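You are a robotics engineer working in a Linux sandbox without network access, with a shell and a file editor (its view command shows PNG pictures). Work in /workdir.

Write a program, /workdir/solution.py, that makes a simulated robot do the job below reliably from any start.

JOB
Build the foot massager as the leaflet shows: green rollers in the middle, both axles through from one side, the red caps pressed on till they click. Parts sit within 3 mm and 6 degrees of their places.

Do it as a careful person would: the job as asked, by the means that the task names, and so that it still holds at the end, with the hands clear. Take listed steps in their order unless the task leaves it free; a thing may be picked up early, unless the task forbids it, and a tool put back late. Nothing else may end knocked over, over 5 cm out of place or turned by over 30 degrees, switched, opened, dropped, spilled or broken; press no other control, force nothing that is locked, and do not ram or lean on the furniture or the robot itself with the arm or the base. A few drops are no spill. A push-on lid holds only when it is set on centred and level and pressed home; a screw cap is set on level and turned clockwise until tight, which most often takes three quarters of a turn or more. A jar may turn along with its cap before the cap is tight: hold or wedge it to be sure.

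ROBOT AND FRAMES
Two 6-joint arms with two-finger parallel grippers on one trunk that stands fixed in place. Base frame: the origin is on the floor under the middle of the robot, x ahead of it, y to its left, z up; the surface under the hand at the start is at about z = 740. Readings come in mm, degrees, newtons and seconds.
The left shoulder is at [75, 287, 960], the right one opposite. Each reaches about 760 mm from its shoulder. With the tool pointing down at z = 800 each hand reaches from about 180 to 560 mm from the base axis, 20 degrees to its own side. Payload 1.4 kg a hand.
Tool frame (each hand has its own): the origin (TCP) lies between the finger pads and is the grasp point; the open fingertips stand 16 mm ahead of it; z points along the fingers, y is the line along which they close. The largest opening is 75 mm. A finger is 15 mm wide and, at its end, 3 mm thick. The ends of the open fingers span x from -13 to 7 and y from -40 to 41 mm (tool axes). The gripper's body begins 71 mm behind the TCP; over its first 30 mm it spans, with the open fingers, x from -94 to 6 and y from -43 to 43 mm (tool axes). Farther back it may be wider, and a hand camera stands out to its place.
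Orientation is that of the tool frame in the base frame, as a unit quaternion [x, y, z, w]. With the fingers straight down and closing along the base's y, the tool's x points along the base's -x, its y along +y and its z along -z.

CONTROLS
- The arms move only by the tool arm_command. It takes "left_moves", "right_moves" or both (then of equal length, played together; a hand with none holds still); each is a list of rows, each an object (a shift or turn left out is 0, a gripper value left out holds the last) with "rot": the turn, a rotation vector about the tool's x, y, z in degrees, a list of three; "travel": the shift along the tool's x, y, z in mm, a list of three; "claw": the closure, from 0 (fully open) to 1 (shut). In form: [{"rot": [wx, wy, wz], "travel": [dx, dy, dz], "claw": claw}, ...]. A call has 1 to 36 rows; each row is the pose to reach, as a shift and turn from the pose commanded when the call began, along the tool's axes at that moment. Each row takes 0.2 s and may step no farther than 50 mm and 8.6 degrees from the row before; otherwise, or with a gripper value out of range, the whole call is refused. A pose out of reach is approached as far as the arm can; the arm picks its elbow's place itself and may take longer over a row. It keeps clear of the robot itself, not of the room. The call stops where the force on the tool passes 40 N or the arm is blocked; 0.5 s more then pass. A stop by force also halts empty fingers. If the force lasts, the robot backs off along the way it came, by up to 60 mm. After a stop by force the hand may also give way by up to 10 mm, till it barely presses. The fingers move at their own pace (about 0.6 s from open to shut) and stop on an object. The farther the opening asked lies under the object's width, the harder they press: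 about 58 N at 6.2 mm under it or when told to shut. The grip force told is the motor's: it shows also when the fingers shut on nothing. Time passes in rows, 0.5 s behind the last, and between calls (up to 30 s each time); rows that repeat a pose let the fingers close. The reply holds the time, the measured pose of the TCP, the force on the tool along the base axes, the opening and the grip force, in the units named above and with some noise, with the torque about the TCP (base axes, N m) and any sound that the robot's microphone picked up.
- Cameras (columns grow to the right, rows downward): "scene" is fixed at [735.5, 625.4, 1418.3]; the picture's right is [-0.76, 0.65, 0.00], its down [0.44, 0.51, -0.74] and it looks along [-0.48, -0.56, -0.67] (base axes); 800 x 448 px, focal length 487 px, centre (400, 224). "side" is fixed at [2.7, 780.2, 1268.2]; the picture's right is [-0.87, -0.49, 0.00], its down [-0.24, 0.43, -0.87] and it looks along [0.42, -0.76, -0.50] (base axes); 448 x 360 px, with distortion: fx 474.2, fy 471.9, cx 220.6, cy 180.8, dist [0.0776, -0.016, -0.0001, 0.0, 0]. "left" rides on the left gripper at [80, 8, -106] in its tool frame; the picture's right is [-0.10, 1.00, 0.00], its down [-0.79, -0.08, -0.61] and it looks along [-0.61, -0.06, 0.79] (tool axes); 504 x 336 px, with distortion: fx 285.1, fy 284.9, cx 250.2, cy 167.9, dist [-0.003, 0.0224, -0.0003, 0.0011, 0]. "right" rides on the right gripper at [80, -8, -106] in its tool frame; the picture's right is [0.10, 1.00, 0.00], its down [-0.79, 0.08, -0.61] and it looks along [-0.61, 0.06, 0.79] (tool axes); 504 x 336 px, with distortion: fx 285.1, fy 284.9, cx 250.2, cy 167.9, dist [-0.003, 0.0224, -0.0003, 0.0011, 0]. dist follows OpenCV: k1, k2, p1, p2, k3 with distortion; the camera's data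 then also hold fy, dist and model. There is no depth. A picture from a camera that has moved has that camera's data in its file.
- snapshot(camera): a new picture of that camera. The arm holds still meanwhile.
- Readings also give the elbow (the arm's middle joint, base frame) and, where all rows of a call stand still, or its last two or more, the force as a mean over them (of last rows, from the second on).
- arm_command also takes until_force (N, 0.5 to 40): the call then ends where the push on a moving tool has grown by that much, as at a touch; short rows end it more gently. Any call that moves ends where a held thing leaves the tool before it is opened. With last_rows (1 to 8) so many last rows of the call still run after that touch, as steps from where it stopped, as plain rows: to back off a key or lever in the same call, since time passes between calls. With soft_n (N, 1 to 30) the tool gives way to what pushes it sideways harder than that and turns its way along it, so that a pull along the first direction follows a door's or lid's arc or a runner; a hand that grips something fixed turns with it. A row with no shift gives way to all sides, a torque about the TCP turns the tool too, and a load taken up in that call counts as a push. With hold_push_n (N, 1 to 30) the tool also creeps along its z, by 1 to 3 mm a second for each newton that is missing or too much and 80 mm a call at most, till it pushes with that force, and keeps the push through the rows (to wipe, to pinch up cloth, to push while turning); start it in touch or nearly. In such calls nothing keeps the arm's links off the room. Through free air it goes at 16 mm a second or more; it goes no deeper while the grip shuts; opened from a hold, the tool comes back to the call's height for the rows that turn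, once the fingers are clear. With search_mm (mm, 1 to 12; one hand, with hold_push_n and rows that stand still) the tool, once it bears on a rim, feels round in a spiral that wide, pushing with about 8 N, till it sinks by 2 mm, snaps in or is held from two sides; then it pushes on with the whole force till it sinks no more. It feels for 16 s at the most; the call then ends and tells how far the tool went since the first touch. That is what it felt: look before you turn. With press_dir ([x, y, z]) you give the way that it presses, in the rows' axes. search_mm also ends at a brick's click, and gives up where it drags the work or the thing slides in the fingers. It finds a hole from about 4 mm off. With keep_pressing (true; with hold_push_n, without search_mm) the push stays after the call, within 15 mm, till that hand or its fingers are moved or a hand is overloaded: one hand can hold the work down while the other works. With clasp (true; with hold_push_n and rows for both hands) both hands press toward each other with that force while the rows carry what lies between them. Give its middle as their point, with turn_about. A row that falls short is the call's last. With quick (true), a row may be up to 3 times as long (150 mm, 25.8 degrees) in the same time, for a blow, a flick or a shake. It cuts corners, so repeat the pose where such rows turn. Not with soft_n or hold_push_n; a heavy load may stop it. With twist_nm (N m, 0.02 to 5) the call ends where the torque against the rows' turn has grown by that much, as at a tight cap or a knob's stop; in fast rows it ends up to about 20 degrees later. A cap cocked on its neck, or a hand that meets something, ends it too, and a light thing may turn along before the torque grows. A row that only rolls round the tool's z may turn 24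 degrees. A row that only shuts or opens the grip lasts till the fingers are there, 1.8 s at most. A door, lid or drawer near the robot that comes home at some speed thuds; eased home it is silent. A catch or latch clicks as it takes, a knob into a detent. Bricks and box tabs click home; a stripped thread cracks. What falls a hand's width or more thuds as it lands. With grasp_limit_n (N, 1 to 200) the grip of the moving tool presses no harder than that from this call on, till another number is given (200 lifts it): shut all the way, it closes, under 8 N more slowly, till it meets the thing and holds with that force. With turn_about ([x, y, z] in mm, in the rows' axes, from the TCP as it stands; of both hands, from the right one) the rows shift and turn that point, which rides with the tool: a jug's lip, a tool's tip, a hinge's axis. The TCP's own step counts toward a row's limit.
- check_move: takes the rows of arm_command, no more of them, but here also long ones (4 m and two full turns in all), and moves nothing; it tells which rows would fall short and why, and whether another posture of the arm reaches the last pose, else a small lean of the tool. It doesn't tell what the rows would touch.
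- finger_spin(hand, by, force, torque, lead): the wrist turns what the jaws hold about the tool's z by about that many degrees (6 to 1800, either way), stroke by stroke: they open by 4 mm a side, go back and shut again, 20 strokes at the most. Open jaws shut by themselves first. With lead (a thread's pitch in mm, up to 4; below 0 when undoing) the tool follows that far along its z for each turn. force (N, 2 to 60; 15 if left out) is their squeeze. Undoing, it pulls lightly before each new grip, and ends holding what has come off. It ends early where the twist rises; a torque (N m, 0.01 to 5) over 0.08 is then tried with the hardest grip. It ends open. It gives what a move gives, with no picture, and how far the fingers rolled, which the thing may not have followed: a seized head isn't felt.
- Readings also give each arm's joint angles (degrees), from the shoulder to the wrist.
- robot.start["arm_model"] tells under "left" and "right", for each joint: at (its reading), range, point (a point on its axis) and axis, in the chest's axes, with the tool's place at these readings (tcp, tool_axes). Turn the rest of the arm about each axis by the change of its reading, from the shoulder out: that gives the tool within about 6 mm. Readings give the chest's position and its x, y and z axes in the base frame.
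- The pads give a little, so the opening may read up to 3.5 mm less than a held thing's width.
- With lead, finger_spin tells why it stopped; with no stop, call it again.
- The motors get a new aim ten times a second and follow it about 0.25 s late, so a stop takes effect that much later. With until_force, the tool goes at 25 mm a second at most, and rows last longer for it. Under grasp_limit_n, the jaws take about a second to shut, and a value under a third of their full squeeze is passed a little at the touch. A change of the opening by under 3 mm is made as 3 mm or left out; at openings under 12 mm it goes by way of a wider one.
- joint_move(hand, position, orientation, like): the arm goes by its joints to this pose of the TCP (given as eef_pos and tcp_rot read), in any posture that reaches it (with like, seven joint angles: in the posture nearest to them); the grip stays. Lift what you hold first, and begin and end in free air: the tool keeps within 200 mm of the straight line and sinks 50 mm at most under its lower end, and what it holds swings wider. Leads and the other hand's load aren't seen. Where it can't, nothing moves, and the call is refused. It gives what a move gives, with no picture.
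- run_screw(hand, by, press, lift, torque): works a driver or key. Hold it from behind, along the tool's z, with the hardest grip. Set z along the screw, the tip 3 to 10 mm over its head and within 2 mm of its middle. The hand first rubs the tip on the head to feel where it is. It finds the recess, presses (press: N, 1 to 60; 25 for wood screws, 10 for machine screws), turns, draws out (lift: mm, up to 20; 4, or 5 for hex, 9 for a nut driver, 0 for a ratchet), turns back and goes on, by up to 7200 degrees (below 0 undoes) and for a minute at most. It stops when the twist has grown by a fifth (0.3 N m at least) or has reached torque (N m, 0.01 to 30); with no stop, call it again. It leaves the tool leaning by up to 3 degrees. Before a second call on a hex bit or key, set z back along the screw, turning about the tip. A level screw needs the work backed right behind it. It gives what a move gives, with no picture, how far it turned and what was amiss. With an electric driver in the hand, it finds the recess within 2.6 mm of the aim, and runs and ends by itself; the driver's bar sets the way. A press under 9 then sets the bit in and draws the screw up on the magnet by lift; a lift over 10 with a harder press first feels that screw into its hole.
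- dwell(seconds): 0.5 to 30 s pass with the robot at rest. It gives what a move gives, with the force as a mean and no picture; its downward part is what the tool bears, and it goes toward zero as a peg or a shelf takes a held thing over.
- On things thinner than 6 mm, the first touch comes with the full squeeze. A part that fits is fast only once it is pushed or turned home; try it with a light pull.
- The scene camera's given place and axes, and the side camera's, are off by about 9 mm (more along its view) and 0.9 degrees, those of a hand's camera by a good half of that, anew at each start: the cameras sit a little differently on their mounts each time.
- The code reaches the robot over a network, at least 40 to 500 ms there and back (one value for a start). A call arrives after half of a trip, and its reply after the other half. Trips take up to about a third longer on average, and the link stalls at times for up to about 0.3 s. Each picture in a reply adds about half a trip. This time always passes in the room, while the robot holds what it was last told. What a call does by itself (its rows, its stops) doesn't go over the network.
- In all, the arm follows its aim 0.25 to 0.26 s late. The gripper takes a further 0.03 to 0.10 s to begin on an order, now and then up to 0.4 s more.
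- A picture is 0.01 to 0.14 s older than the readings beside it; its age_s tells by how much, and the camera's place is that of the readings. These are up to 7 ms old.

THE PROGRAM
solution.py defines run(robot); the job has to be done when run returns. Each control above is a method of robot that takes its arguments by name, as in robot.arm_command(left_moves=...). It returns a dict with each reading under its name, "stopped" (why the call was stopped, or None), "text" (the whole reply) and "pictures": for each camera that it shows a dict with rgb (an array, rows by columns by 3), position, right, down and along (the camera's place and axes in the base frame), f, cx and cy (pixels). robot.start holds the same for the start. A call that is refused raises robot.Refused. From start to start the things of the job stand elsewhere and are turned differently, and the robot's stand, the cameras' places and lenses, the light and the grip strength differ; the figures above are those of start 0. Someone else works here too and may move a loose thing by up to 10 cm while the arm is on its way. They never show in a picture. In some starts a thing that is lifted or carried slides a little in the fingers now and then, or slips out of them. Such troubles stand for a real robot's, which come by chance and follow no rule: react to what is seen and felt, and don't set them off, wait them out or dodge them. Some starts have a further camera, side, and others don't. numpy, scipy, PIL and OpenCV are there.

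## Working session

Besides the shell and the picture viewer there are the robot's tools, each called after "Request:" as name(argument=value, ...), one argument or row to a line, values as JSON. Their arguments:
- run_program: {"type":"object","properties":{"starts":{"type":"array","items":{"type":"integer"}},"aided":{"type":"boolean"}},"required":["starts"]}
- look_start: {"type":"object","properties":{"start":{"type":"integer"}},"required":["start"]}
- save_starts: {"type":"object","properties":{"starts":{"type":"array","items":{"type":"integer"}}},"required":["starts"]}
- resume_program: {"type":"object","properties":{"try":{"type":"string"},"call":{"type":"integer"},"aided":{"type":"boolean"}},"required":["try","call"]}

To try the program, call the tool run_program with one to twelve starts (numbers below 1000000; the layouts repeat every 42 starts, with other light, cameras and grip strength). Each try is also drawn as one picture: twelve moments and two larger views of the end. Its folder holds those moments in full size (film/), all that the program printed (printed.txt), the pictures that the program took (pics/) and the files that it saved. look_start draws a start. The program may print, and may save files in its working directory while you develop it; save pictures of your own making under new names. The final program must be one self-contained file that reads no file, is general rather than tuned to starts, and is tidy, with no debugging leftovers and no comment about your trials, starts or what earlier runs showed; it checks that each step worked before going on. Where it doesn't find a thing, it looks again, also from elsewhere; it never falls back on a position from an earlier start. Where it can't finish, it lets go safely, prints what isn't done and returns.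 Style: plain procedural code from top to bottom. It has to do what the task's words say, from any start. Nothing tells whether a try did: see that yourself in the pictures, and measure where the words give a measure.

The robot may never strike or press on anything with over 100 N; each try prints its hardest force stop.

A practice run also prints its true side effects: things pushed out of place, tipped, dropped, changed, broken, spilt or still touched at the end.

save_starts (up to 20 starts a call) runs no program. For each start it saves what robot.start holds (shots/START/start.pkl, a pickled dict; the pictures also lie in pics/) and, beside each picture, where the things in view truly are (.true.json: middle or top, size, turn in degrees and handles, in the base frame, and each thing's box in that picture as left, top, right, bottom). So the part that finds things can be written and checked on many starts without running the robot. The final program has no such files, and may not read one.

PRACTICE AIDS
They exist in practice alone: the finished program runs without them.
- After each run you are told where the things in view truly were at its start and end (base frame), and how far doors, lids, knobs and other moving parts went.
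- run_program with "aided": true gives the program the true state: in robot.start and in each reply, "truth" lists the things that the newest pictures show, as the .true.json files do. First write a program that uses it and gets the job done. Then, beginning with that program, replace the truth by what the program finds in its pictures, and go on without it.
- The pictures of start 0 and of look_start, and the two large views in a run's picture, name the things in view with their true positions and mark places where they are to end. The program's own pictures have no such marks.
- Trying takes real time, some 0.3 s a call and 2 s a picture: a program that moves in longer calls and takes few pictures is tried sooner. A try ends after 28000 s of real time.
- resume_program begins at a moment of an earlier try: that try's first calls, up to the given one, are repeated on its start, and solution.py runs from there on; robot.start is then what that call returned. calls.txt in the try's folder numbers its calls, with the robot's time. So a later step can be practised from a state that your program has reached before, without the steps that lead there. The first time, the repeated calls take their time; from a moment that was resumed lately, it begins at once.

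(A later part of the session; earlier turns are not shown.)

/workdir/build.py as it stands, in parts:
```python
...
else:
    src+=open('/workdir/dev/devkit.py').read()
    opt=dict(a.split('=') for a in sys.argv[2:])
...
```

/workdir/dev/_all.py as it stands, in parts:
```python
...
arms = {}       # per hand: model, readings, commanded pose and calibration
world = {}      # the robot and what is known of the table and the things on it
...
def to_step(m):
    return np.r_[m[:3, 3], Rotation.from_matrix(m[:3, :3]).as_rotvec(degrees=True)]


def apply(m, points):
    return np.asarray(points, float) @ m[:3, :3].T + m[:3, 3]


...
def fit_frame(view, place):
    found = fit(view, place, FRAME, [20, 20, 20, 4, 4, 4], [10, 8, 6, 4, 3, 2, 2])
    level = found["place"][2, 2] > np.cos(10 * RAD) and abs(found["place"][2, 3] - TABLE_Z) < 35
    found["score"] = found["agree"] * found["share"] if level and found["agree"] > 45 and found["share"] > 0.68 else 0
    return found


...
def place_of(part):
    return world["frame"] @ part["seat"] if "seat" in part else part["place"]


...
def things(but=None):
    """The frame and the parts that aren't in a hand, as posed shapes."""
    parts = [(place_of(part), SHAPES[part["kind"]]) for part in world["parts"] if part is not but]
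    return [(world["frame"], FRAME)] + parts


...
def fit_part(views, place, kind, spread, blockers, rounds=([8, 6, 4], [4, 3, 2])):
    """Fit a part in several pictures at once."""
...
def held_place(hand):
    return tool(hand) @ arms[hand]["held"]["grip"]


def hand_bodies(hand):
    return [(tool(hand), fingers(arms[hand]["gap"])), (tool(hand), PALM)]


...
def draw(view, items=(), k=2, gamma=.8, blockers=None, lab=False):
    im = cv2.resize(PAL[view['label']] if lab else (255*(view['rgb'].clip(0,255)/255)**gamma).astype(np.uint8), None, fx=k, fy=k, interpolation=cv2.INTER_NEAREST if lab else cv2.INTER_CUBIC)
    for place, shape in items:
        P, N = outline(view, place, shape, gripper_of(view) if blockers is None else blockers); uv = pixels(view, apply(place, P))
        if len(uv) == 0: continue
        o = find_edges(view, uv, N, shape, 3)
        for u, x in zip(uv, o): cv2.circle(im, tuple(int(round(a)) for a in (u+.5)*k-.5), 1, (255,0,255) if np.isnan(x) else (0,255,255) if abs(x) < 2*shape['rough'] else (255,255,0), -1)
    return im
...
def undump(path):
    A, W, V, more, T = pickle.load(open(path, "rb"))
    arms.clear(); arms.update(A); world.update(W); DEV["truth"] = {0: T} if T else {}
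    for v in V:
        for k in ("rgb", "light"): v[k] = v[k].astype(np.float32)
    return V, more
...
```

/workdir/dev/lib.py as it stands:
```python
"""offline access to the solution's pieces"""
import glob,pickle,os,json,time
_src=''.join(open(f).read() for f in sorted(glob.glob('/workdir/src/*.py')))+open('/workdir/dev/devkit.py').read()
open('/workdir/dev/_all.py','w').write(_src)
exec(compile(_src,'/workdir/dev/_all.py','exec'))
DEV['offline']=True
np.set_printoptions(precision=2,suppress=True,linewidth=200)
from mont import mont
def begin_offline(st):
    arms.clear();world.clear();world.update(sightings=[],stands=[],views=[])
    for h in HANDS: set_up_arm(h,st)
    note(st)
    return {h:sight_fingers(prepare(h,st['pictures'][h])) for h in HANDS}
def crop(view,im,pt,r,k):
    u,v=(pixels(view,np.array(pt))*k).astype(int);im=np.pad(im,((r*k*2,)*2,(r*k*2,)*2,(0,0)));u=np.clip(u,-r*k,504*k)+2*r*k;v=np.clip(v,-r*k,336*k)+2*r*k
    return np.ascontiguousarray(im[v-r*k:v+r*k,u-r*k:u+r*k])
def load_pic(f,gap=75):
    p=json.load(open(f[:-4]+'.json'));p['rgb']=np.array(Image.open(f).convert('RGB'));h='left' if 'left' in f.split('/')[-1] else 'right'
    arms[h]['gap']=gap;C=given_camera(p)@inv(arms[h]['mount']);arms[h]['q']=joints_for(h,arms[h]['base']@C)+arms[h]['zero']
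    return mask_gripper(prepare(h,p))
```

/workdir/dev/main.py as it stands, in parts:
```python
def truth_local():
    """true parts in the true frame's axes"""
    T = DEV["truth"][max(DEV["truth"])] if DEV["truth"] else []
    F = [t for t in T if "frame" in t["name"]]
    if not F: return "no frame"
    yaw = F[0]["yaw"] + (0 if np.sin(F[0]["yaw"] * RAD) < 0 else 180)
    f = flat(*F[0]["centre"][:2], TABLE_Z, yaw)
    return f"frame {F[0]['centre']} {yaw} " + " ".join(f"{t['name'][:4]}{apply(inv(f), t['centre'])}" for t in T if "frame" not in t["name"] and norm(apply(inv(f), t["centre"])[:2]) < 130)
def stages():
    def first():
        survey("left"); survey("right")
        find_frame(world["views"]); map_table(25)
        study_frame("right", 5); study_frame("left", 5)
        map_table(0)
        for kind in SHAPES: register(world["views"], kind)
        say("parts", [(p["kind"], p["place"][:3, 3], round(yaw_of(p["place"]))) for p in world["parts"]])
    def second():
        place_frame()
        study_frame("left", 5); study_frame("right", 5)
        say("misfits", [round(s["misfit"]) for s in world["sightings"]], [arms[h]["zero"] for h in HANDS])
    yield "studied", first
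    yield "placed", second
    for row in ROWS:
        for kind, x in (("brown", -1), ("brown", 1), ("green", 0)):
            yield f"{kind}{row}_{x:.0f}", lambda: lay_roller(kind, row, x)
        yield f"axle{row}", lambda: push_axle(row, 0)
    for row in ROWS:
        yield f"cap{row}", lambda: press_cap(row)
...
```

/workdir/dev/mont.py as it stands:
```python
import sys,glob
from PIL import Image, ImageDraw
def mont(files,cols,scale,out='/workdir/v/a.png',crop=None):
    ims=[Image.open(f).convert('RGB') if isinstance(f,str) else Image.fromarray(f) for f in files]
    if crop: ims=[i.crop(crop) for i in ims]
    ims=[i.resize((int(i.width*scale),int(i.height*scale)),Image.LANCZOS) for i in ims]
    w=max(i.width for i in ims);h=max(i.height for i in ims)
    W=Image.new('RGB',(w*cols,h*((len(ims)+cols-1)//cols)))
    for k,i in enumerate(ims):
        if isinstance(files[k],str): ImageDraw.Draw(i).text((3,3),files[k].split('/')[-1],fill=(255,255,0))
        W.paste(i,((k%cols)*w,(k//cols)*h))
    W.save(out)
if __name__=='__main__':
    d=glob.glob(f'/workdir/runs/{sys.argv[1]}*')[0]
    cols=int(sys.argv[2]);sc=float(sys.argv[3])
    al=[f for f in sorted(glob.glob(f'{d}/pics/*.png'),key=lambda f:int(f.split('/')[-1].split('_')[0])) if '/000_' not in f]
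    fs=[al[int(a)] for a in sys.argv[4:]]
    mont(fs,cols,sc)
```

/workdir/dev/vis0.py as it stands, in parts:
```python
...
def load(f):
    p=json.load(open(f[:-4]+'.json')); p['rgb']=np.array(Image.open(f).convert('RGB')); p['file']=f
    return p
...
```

View /workdir/v/a.png

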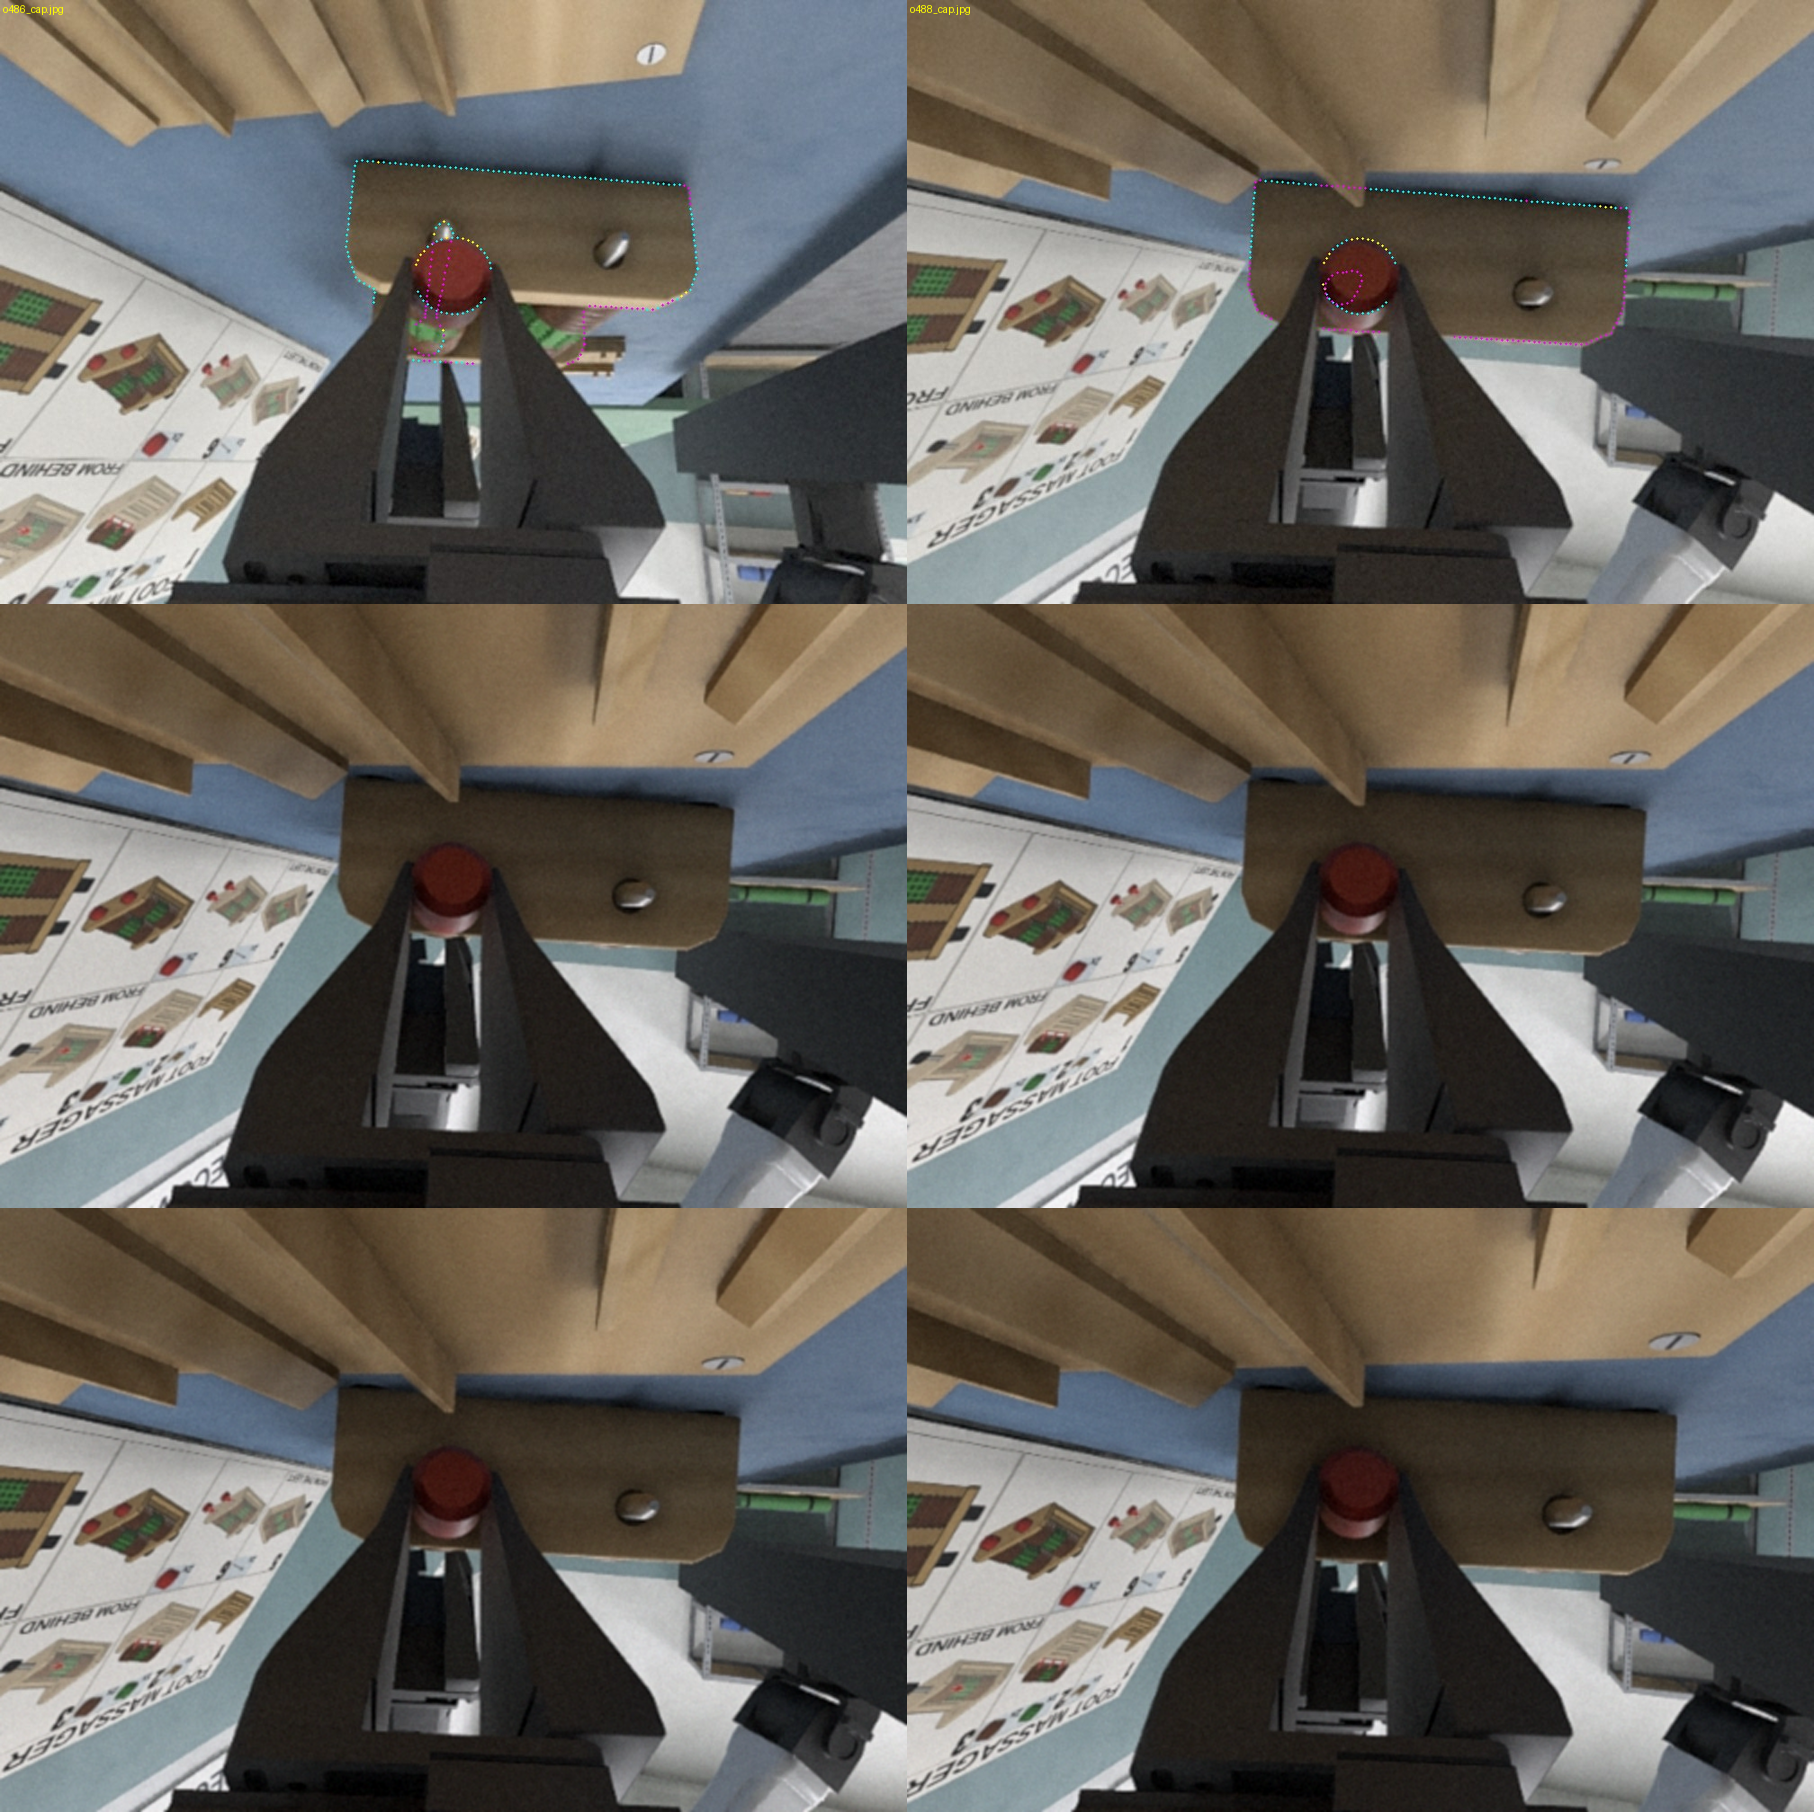

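```bash
cd /workdir/dev; ls ../runs/02[12]*/d*.pkl; cat > t44.py <<'E'
from lib import *
ims=[]
for f in ['021_start0/d378_seated.pkl','022_start0/d533_seated.pkl']:
    V,_=undump('/workdir/runs/'+f);v=V[0]
    print(apply(inv(world['frame']),v['camera'][:3,3]))
    c=apply(world['frame'],(0,0,35))
    ims+=[crop(v,draw(v,[],k=5),c,95,5),crop(v,draw(v,[],k=5,lab=True),c,95,5)]
mont(ims,2,0.9)
E
python3 t44.py
```

```text
../runs/021_start0/d295_held.pkl
../runs/021_start0/d310_seated.pkl
../runs/021_start0/d326_held.pkl
../runs/021_start0/d343_seated.pkl
../runs/021_start0/d362_held.pkl
../runs/021_start0/d378_seated.pkl
../runs/021_start0/d400_held.pkl
../runs/021_start0/d407_held.pkl
../runs/022_start0/d486_held.pkl
../runs/022_start0/d488_held.pkl
../runs/022_start0/d533_seated.pkl
../runs/022_start0/d563_held.pkl
../runs/022_start0/d566_held.pkl
[  -1.25 -113.8   269.22]
[   0.36 -114.15  268.55]
```

View /workdir/v/a.png

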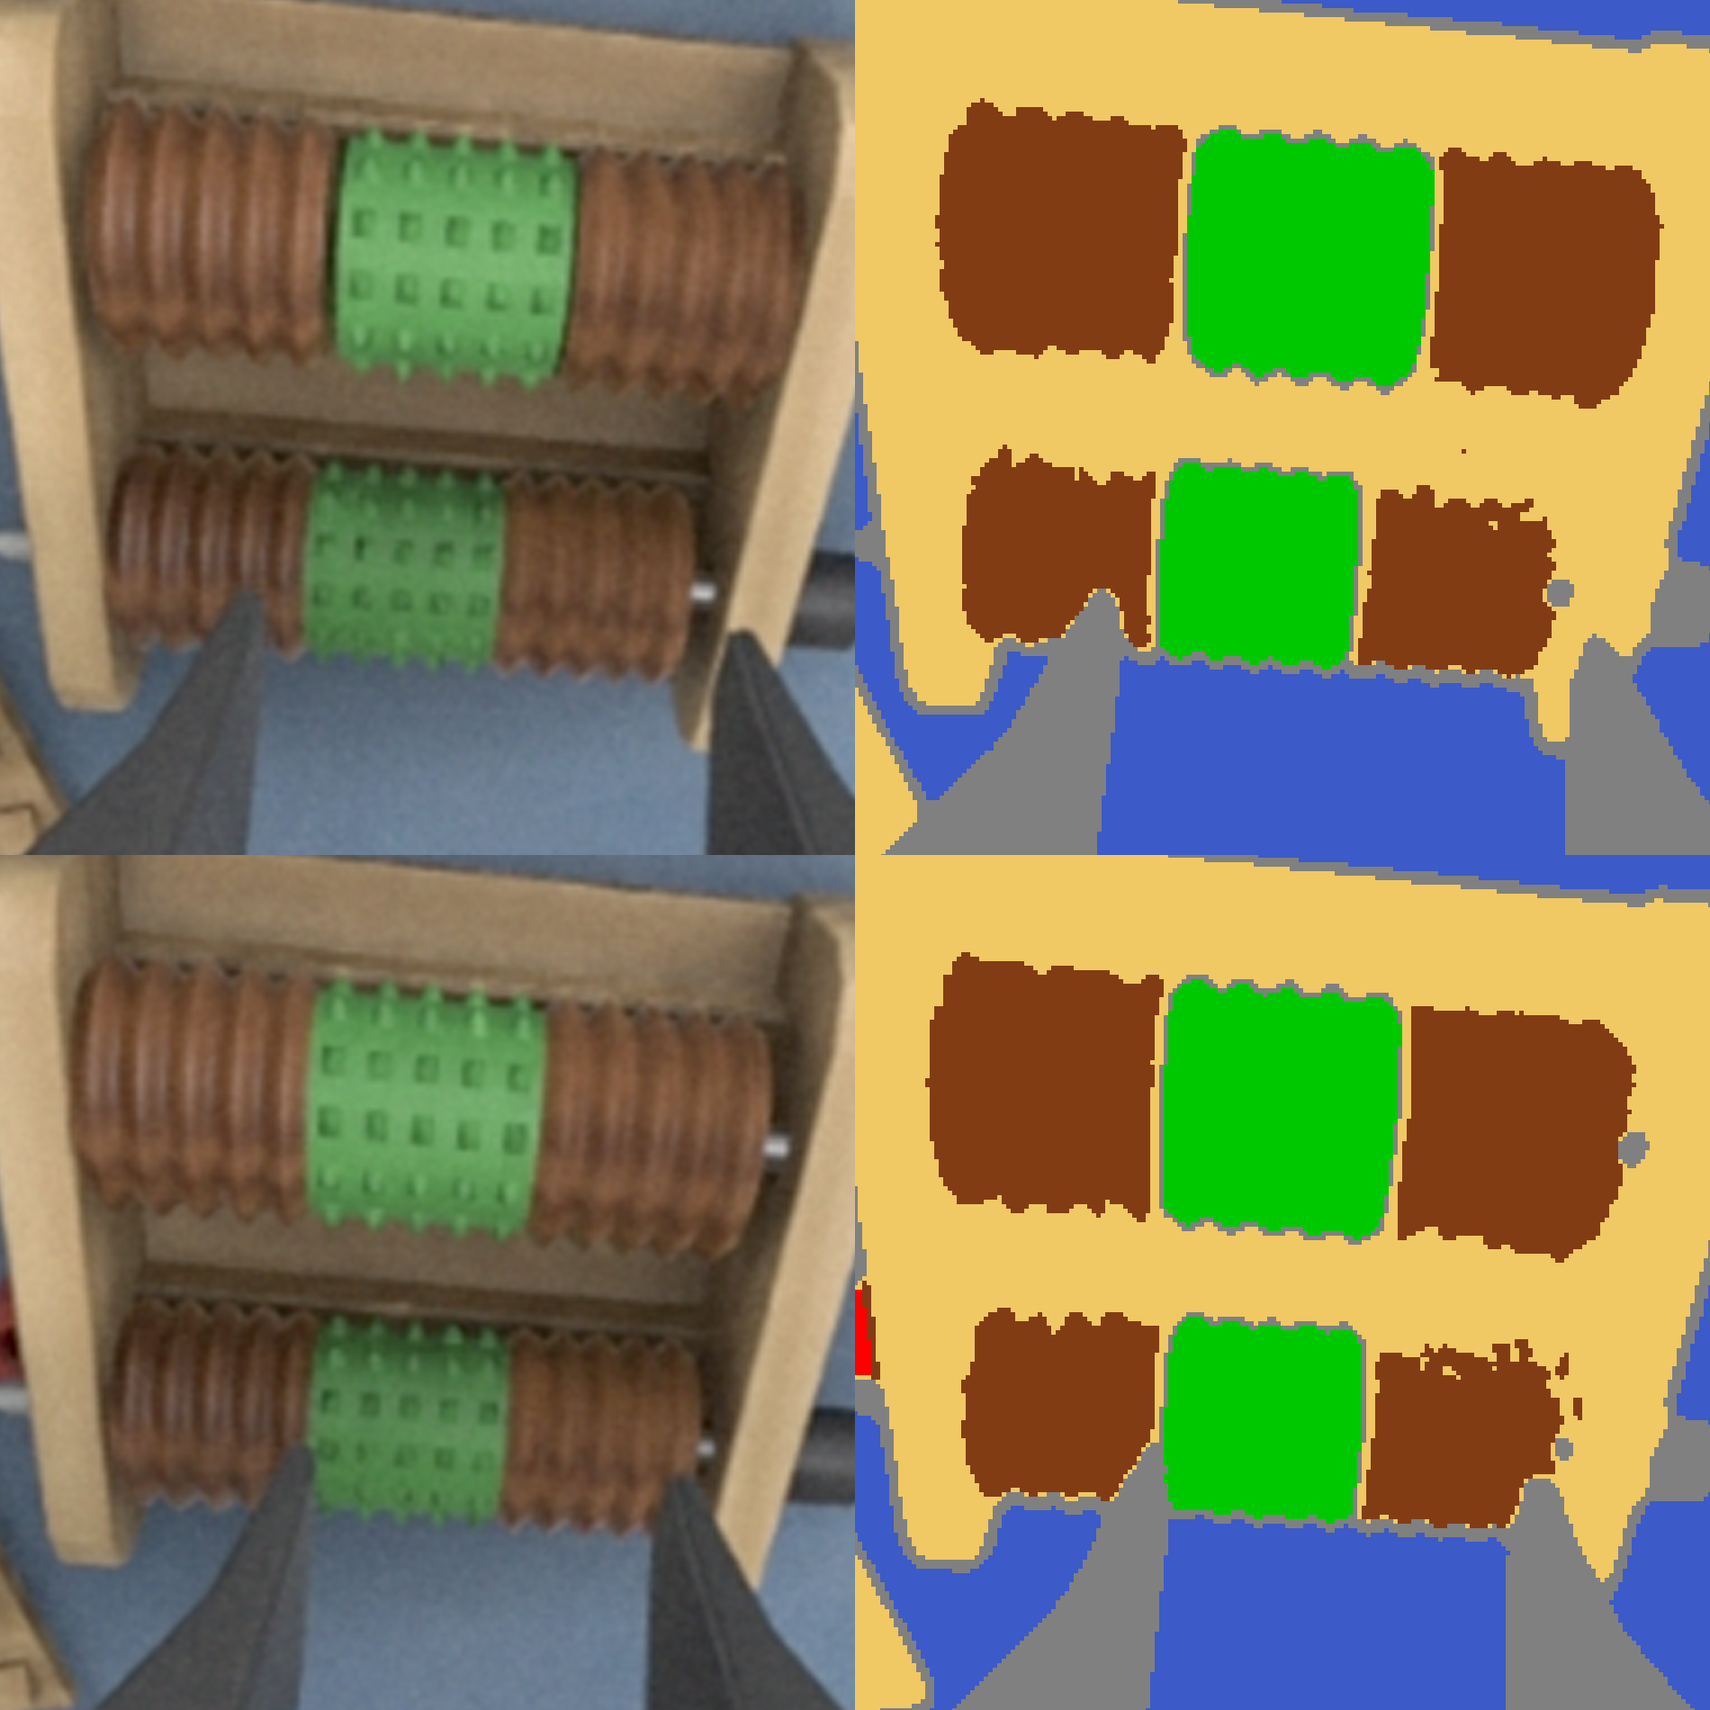

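```bash
cd /workdir/dev; cat > t45.py <<'E'
from lib import *
for f in sorted(glob.glob('/workdir/runs/02[12]*/d*_seated.pkl')):
    V,_=undump(f);v=V[0]
    print(f[-30:],truth_local())
    for p in world['parts']:
        if 'seat' in p and p['kind'] in('brown','green'):
            p['seat'][0,3]=np.clip(p['seat'][0,3],-39,39)
    for p in world['parts']:
        if 'seat' in p and p['kind'] in('brown','green'):
            r=fit_part([v],place_of(p),p['kind'],[4,2,.5,.01,.5,3],things(p)[1:])
            print('  ',p['kind'],apply(inv(world['frame']),r['place'][:3,3]),r['agree'],round(r['share'],2))
for f in sorted(glob.glob('/workdir/runs/021*/d*_held.pkl'))[:3]:
    V,m=undump(f);v=V[0];h=m['hand'];held=arms[h]['held']
    fr=fit_frame(v,world['frame'])['place']
    print(f[-30:],truth_local())
    print('  grasp',apply(inv(fr),held_place(h)[:3,3]))
    for sp in ([3,.3,3,.01,2,.5],[.3,.3,4,.01,2,.5],[.3,.3,4,.01,.5,.5]):
        r=fit_part(V,held_place(h),held['kind'],sp,things()+hand_bodies(h),([12,8,5],[4,3,2]))
        print('  ',held['kind'],apply(inv(fr),r['place'][:3,3]),to_step(inv(held_place(h))@r['place']),r['agree'],round(r['share'],2))
E
python3 t45.py; ls ../v | head -50
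```

```text
a.png
b.pngTraceback (most recent call last):
  File "/workdir/dev/t45.py", line 4, in <module>
    print(f[-30:],truth_local())
                  ^^^^^^^^^^^
NameError: name 'truth_local' is not defined
```

```bash
cd /workdir; python3 - <<'E'
import sys;sys.path.insert(0,'dev')
from PIL import Image
import glob
from mont import mont
import numpy as np
a=Image.open('runs/019_start0/pics/263_left.png').convert('RGB')
fs=['runs/019_start0/pics/268_right.png','runs/019_start0/pics/273_right.png','runs/019_start0/pics/275_right.png']
ims=[]
for f,b in zip(fs,[(65,140,165,230),(0,110,100,200),(90,165,190,255)]):
    ims.append(np.array(Image.open(f).convert('RGB').crop(b).resize((700,630),Image.BICUBIC)))
mont(ims,3,0.9)
E
```

```text
(no output)
```

View /workdir/v/a.png

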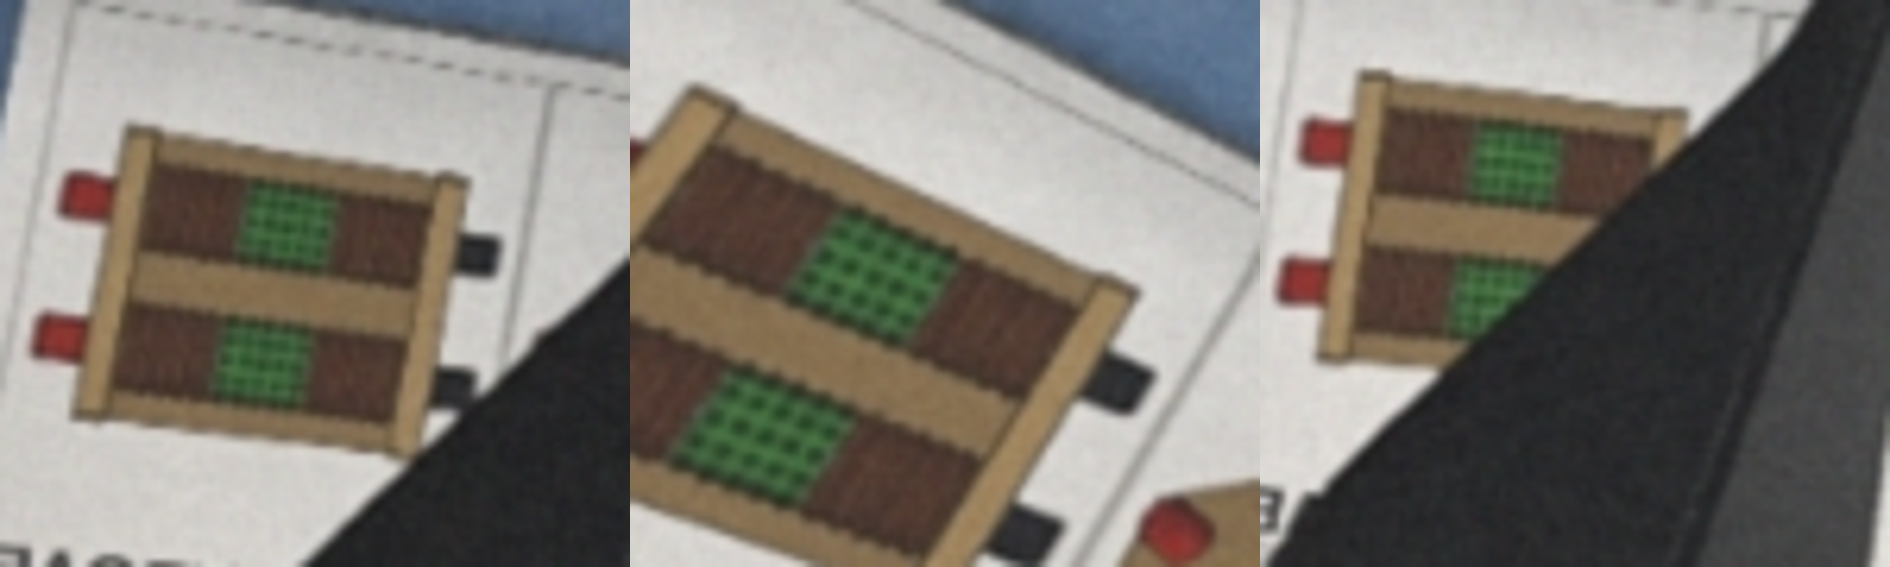

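```bash
cd /workdir; python3 - <<'E'
m=open('dev/main.py').read()
i=m.index('def truth_local');j=m.index('def stages')
open('dev/devkit.py','a').write(m[i:j]); open('dev/main.py','w').write(m[j:])
E
cd dev; python3 t45.py
```

```text
uns/021_start0/d310_seated.pkl frame [335.0, -6.0, 767.0] 254.0 ribb[-35.33  32.52  34.  ] ribb[42.55 33.01 34.  ] stud[ 3.27 32.15 34.  ] ribb[-42.55 -33.01  33.  ] stee[-2.09 32.69 35.  ]
   brown [-35.39  32.56  34.91] 38 0.95
   brown [43.2  32.86 34.98] 33 0.94
   green [ 3.43 31.91 34.92] 39 1.0
   brown [-43.78 -33.62  34.93] 62 0.94
uns/021_start0/d343_seated.pkl frame [335.0, -6.0, 767.0] 254.0 ribb[-35.33  32.52  34.  ] ribb[42.55 33.01 34.  ] ribb[ 38.77 -33.62  33.  ] stud[ 3.27 32.15 34.  ] ribb[-42.55 -33.01  33.  ] stee[-2.09 32.69 35.  ]
   brown [-35.53  32.42  34.9 ] 36 0.88
   brown [43.27 32.7  34.98] 32 0.91
   green [ 3.46 32.18 34.93] 39 1.0
   brown [-43.71 -33.57  34.92] 64 0.97
   brown [ 38.98 -33.5   34.83] 63 0.93
uns/021_start0/d378_seated.pkl frame [335.0, -6.0, 767.0] 254.0 ribb[-35.33  32.52  34.  ] stud[ -2.03 -32.83  33.  ] ribb[42.55 33.01 34.  ] ribb[ 39.73 -33.34  33.  ] stud[ 3.27 32.15 34.  ] ribb[-42.55 -33.01  33.  ] stee[-2.09 32.69 35.  ]
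   brown [-35.58  32.54  34.91] 35 0.85
   brown [43.42 32.83 34.98] 33 0.94
   green [ 3.45 32.15 34.93] 39 1.0
   brown [-43.82 -33.6   34.92] 60 0.91
   brown [ 38.86 -33.23  34.95] 48 0.98
   green [ -1.79 -33.39  34.93] 47 1.0
uns/022_start0/d533_seated.pkl frame [334.0, -5.0, 767.0] 254.0 ribb[-36.57  33.21  34.  ] stud[  3.05 -32.41  34.  ] ribb[41.31 33.69 34.  ] ribb[ 42.61 -32.51  34.  ] stud[ 2.99 33.11 34.  ] ribb[-35.55 -32.04  34.  ] stee[ -2.03 -32.83  35.  ] stee[-2.37 33.65 35.  ] axle[86.78 31.13 10.  ]
   brown [-36.8   33.01  34.93] 30 0.94
   brown [43.03 32.52 34.97] 36 0.97
   green [ 2.3  32.22 34.93] 41 1.0
   brown [-35.81 -33.72  34.95] 45 1.0
   brown [ 43.14 -33.    34.91] 56 0.86
   green [  3.08 -33.53  34.93] 47 1.0
/runs/021_start0/d295_held.pkl frame [335.0, -6.0, 767.0] 254.0 ribb[-35.33  32.52  34.  ] ribb[42.55 33.01 34.  ] stud[ 4.23 32.42 34.  ] ribb[-35.96 -34.24  82.  ] stee[-2.09 32.69 35.  ]
  grasp [-36.11 -34.45  83.94]
   brown [-32.83 -34.43  85.11] [-3.28 -0.02  1.17 -0.    0.75 -0.02] 49 0.8
   brown [-36.   -34.5   82.76] [-0.11  0.05 -1.18  0.   -0.9   0.02] 44 0.76
   brown [-36.   -34.52  82.86] [-0.11  0.07 -1.08  0.   -0.05  0.01] 46 0.75
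/runs/021_start0/d326_held.pkl frame [335.0, -6.0, 767.0] 254.0 ribb[-35.33  32.52  34.  ] ribb[42.55 33.01 34.  ] ribb[ 40.41 -32.1   83.  ] stud[ 3.27 32.15 34.  ] ribb[-42.55 -33.01  33.  ] stee[-2.09 32.69 35.  ]
  grasp [ 40.6  -31.56  84.81]
   brown [ 43.27 -31.48  85.33] [-2.66 -0.1   0.51 -0.    0.97 -0.02] 63 0.88
   brown [ 40.75 -31.53  83.6 ] [-0.14 -0.03 -1.21  0.   -1.3   0.01] 56 0.81
   brown [ 40.75 -31.55  83.58] [-0.14 -0.01 -1.23  0.   -0.09  0.01] 60 0.82
/runs/021_start0/d362_held.pkl frame [335.0, -6.0, 767.0] 254.0 ribb[-35.33  32.52  34.  ] stud[ -0.79 -33.52  86.  ] ribb[42.55 33.01 34.  ] ribb[ 38.77 -33.62  33.  ] stud[ 3.27 32.15 34.  ] ribb[-42.55 -33.01  33.  ] stee[-2.09 32.69 35.  ]
  grasp [ -1.33 -33.54  85.56]
   green [ -2.78 -33.52  85.12] [ 1.45 -0.02 -0.44 -0.    0.82 -0.02] 84 0.84
   green [ -1.42 -33.51  86.07] [ 0.09 -0.02  0.51  0.    2.37  0.06] 87 0.86
   green [ -1.48 -33.52  85.81] [ 0.15 -0.02  0.25 -0.    0.22  0.07] 84 0.84
```

```bash
cd /workdir; python3 - <<'E'
import json,glob,sys
sys.path.insert(0,'dev')
from mont import mont
from PIL import Image
import numpy as np
ims=[]
for s in (3,7,8,9,14,15,21,28,29,32):
    T={}
    for f in glob.glob(f'shots/{s}/pics/*.true.json'):
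        for t in json.load(open(f))['things']:
            if 'cap' in t['name']: T[tuple(t['centre'])]=(t['yaw'],t['tilt'])
    print(s,T)
    f=f'shots/{s}/pics/000_right'
    B=[t for t in json.load(open(f+'.true.json'))['things'] if 'cap' in t['name']]
    ims.append(f+'.png')
mont(ims[:9],3,1.25)
E
ls -d runs/*start3 runs/*start2
```

```text
3 {(391.0, -120.0, 760.0): (-52.0, 85), (391.0, -221.0, 761.0): (90.0, 90)}
7 {(391.0, -161.0, 761.0): (90.0, 90), (396.0, -265.0, 759.0): (-91.0, 90)}
8 {(333.0, -219.0, 759.0): (-176.0, 90), (341.0, -321.0, 761.0): (90.0, 90)}
9 {(341.0, -111.0, 761.0): (90.0, 90), (351.0, -213.0, 759.0): (-89.0, 90)}
14 {(441.0, -261.0, 761.0): (90.0, 90), (438.0, -363.0, 759.0): (-80.0, 90)}
15 {(334.0, -113.0, 759.0): (-85.0, 90), (341.0, -221.0, 761.0): (90.0, 90)}
21 {(341.0, -211.0, 761.0): (90.0, 90), (331.0, -165.0, 759.0): (-84.0, 90)}
28 {(341.0, -211.0, 761.0): (90.0, 90), (332.0, -312.0, 759.0): (173.0, 90)}
29 {(391.0, -111.0, 761.0): (90.0, 90), (385.0, -211.0, 759.0): (-85.0, 90)}
32 {(341.0, -111.0, 761.0): (90.0, 90), (349.0, -63.0, 759.0): (-118.0, 90)}
runs/004_start3
runs/010_start2
runs/012_start2
```

View /workdir/v/a.png

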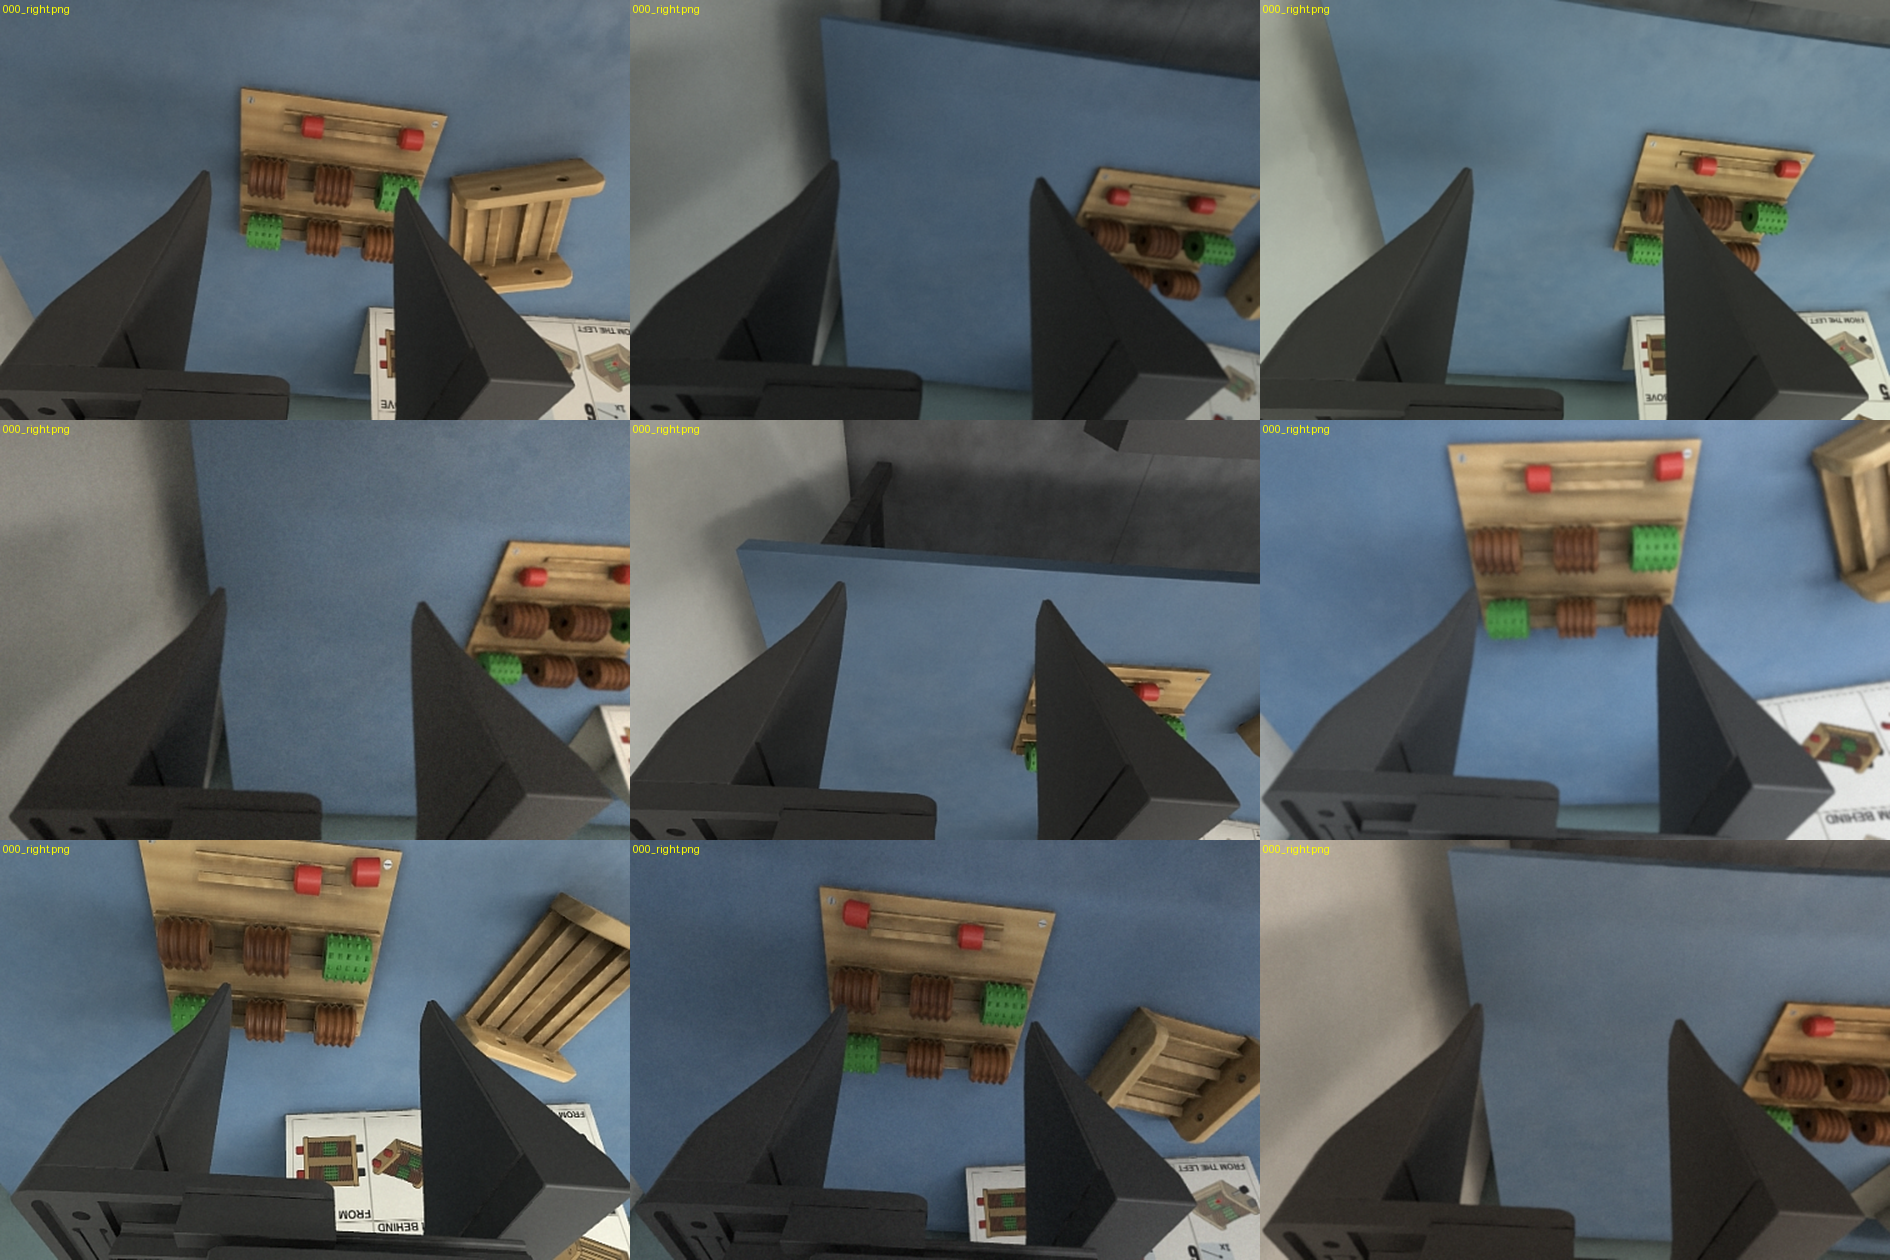

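```bash
cd /workdir; python3 - <<'E'
import json,glob,sys
sys.path.insert(0,'dev')
from mont import mont
from PIL import Image
import numpy as np
ims=[]
for s in (3,7,8,9,15,21,28,29,32):
  for cam in ('right','left'):
    f=f'shots/{s}/pics/000_{cam}'
    for t in json.load(open(f+'.true.json'))['things']:
        if 'cap' in t['name'] and t['centre'][2]<760.5:
            b=t.get('box') or t.get('box_px');
            if b is None: print(t)
            x,y=(b[0]+b[2])/2,(b[1]+b[3])/2
            print(s,cam,t['centre'],json.load(open(f+'.json'))['position'])
            ims.append(np.array(Image.open(f+'.png').convert('RGB').crop((x-25,y-25,x+25,y+25)).resize((350,350),Image.BICUBIC)))
mont(ims,5,1)
E
```

```text
3 right [391.0, -120.0, 760.0] [246.4, -231.6, 1102.7]
3 left [391.0, -120.0, 760.0] [186.6, 67.5, 1075.7]
7 right [396.0, -265.0, 759.0] [158.2, -499.2, 1136.6]
{'name': 'axle cap', 'centre': [396.0, -265.0, 759.0], 'size': [22.0, 22.0, 21.0], 'yaw': -91.0, 'tilt': 90, 'foot_top_z': [748.0, 770.0]}Traceback (most recent call last):
  File "<stdin>", line 14, in <module>
TypeError: 'NoneType' object is not subscriptable
```

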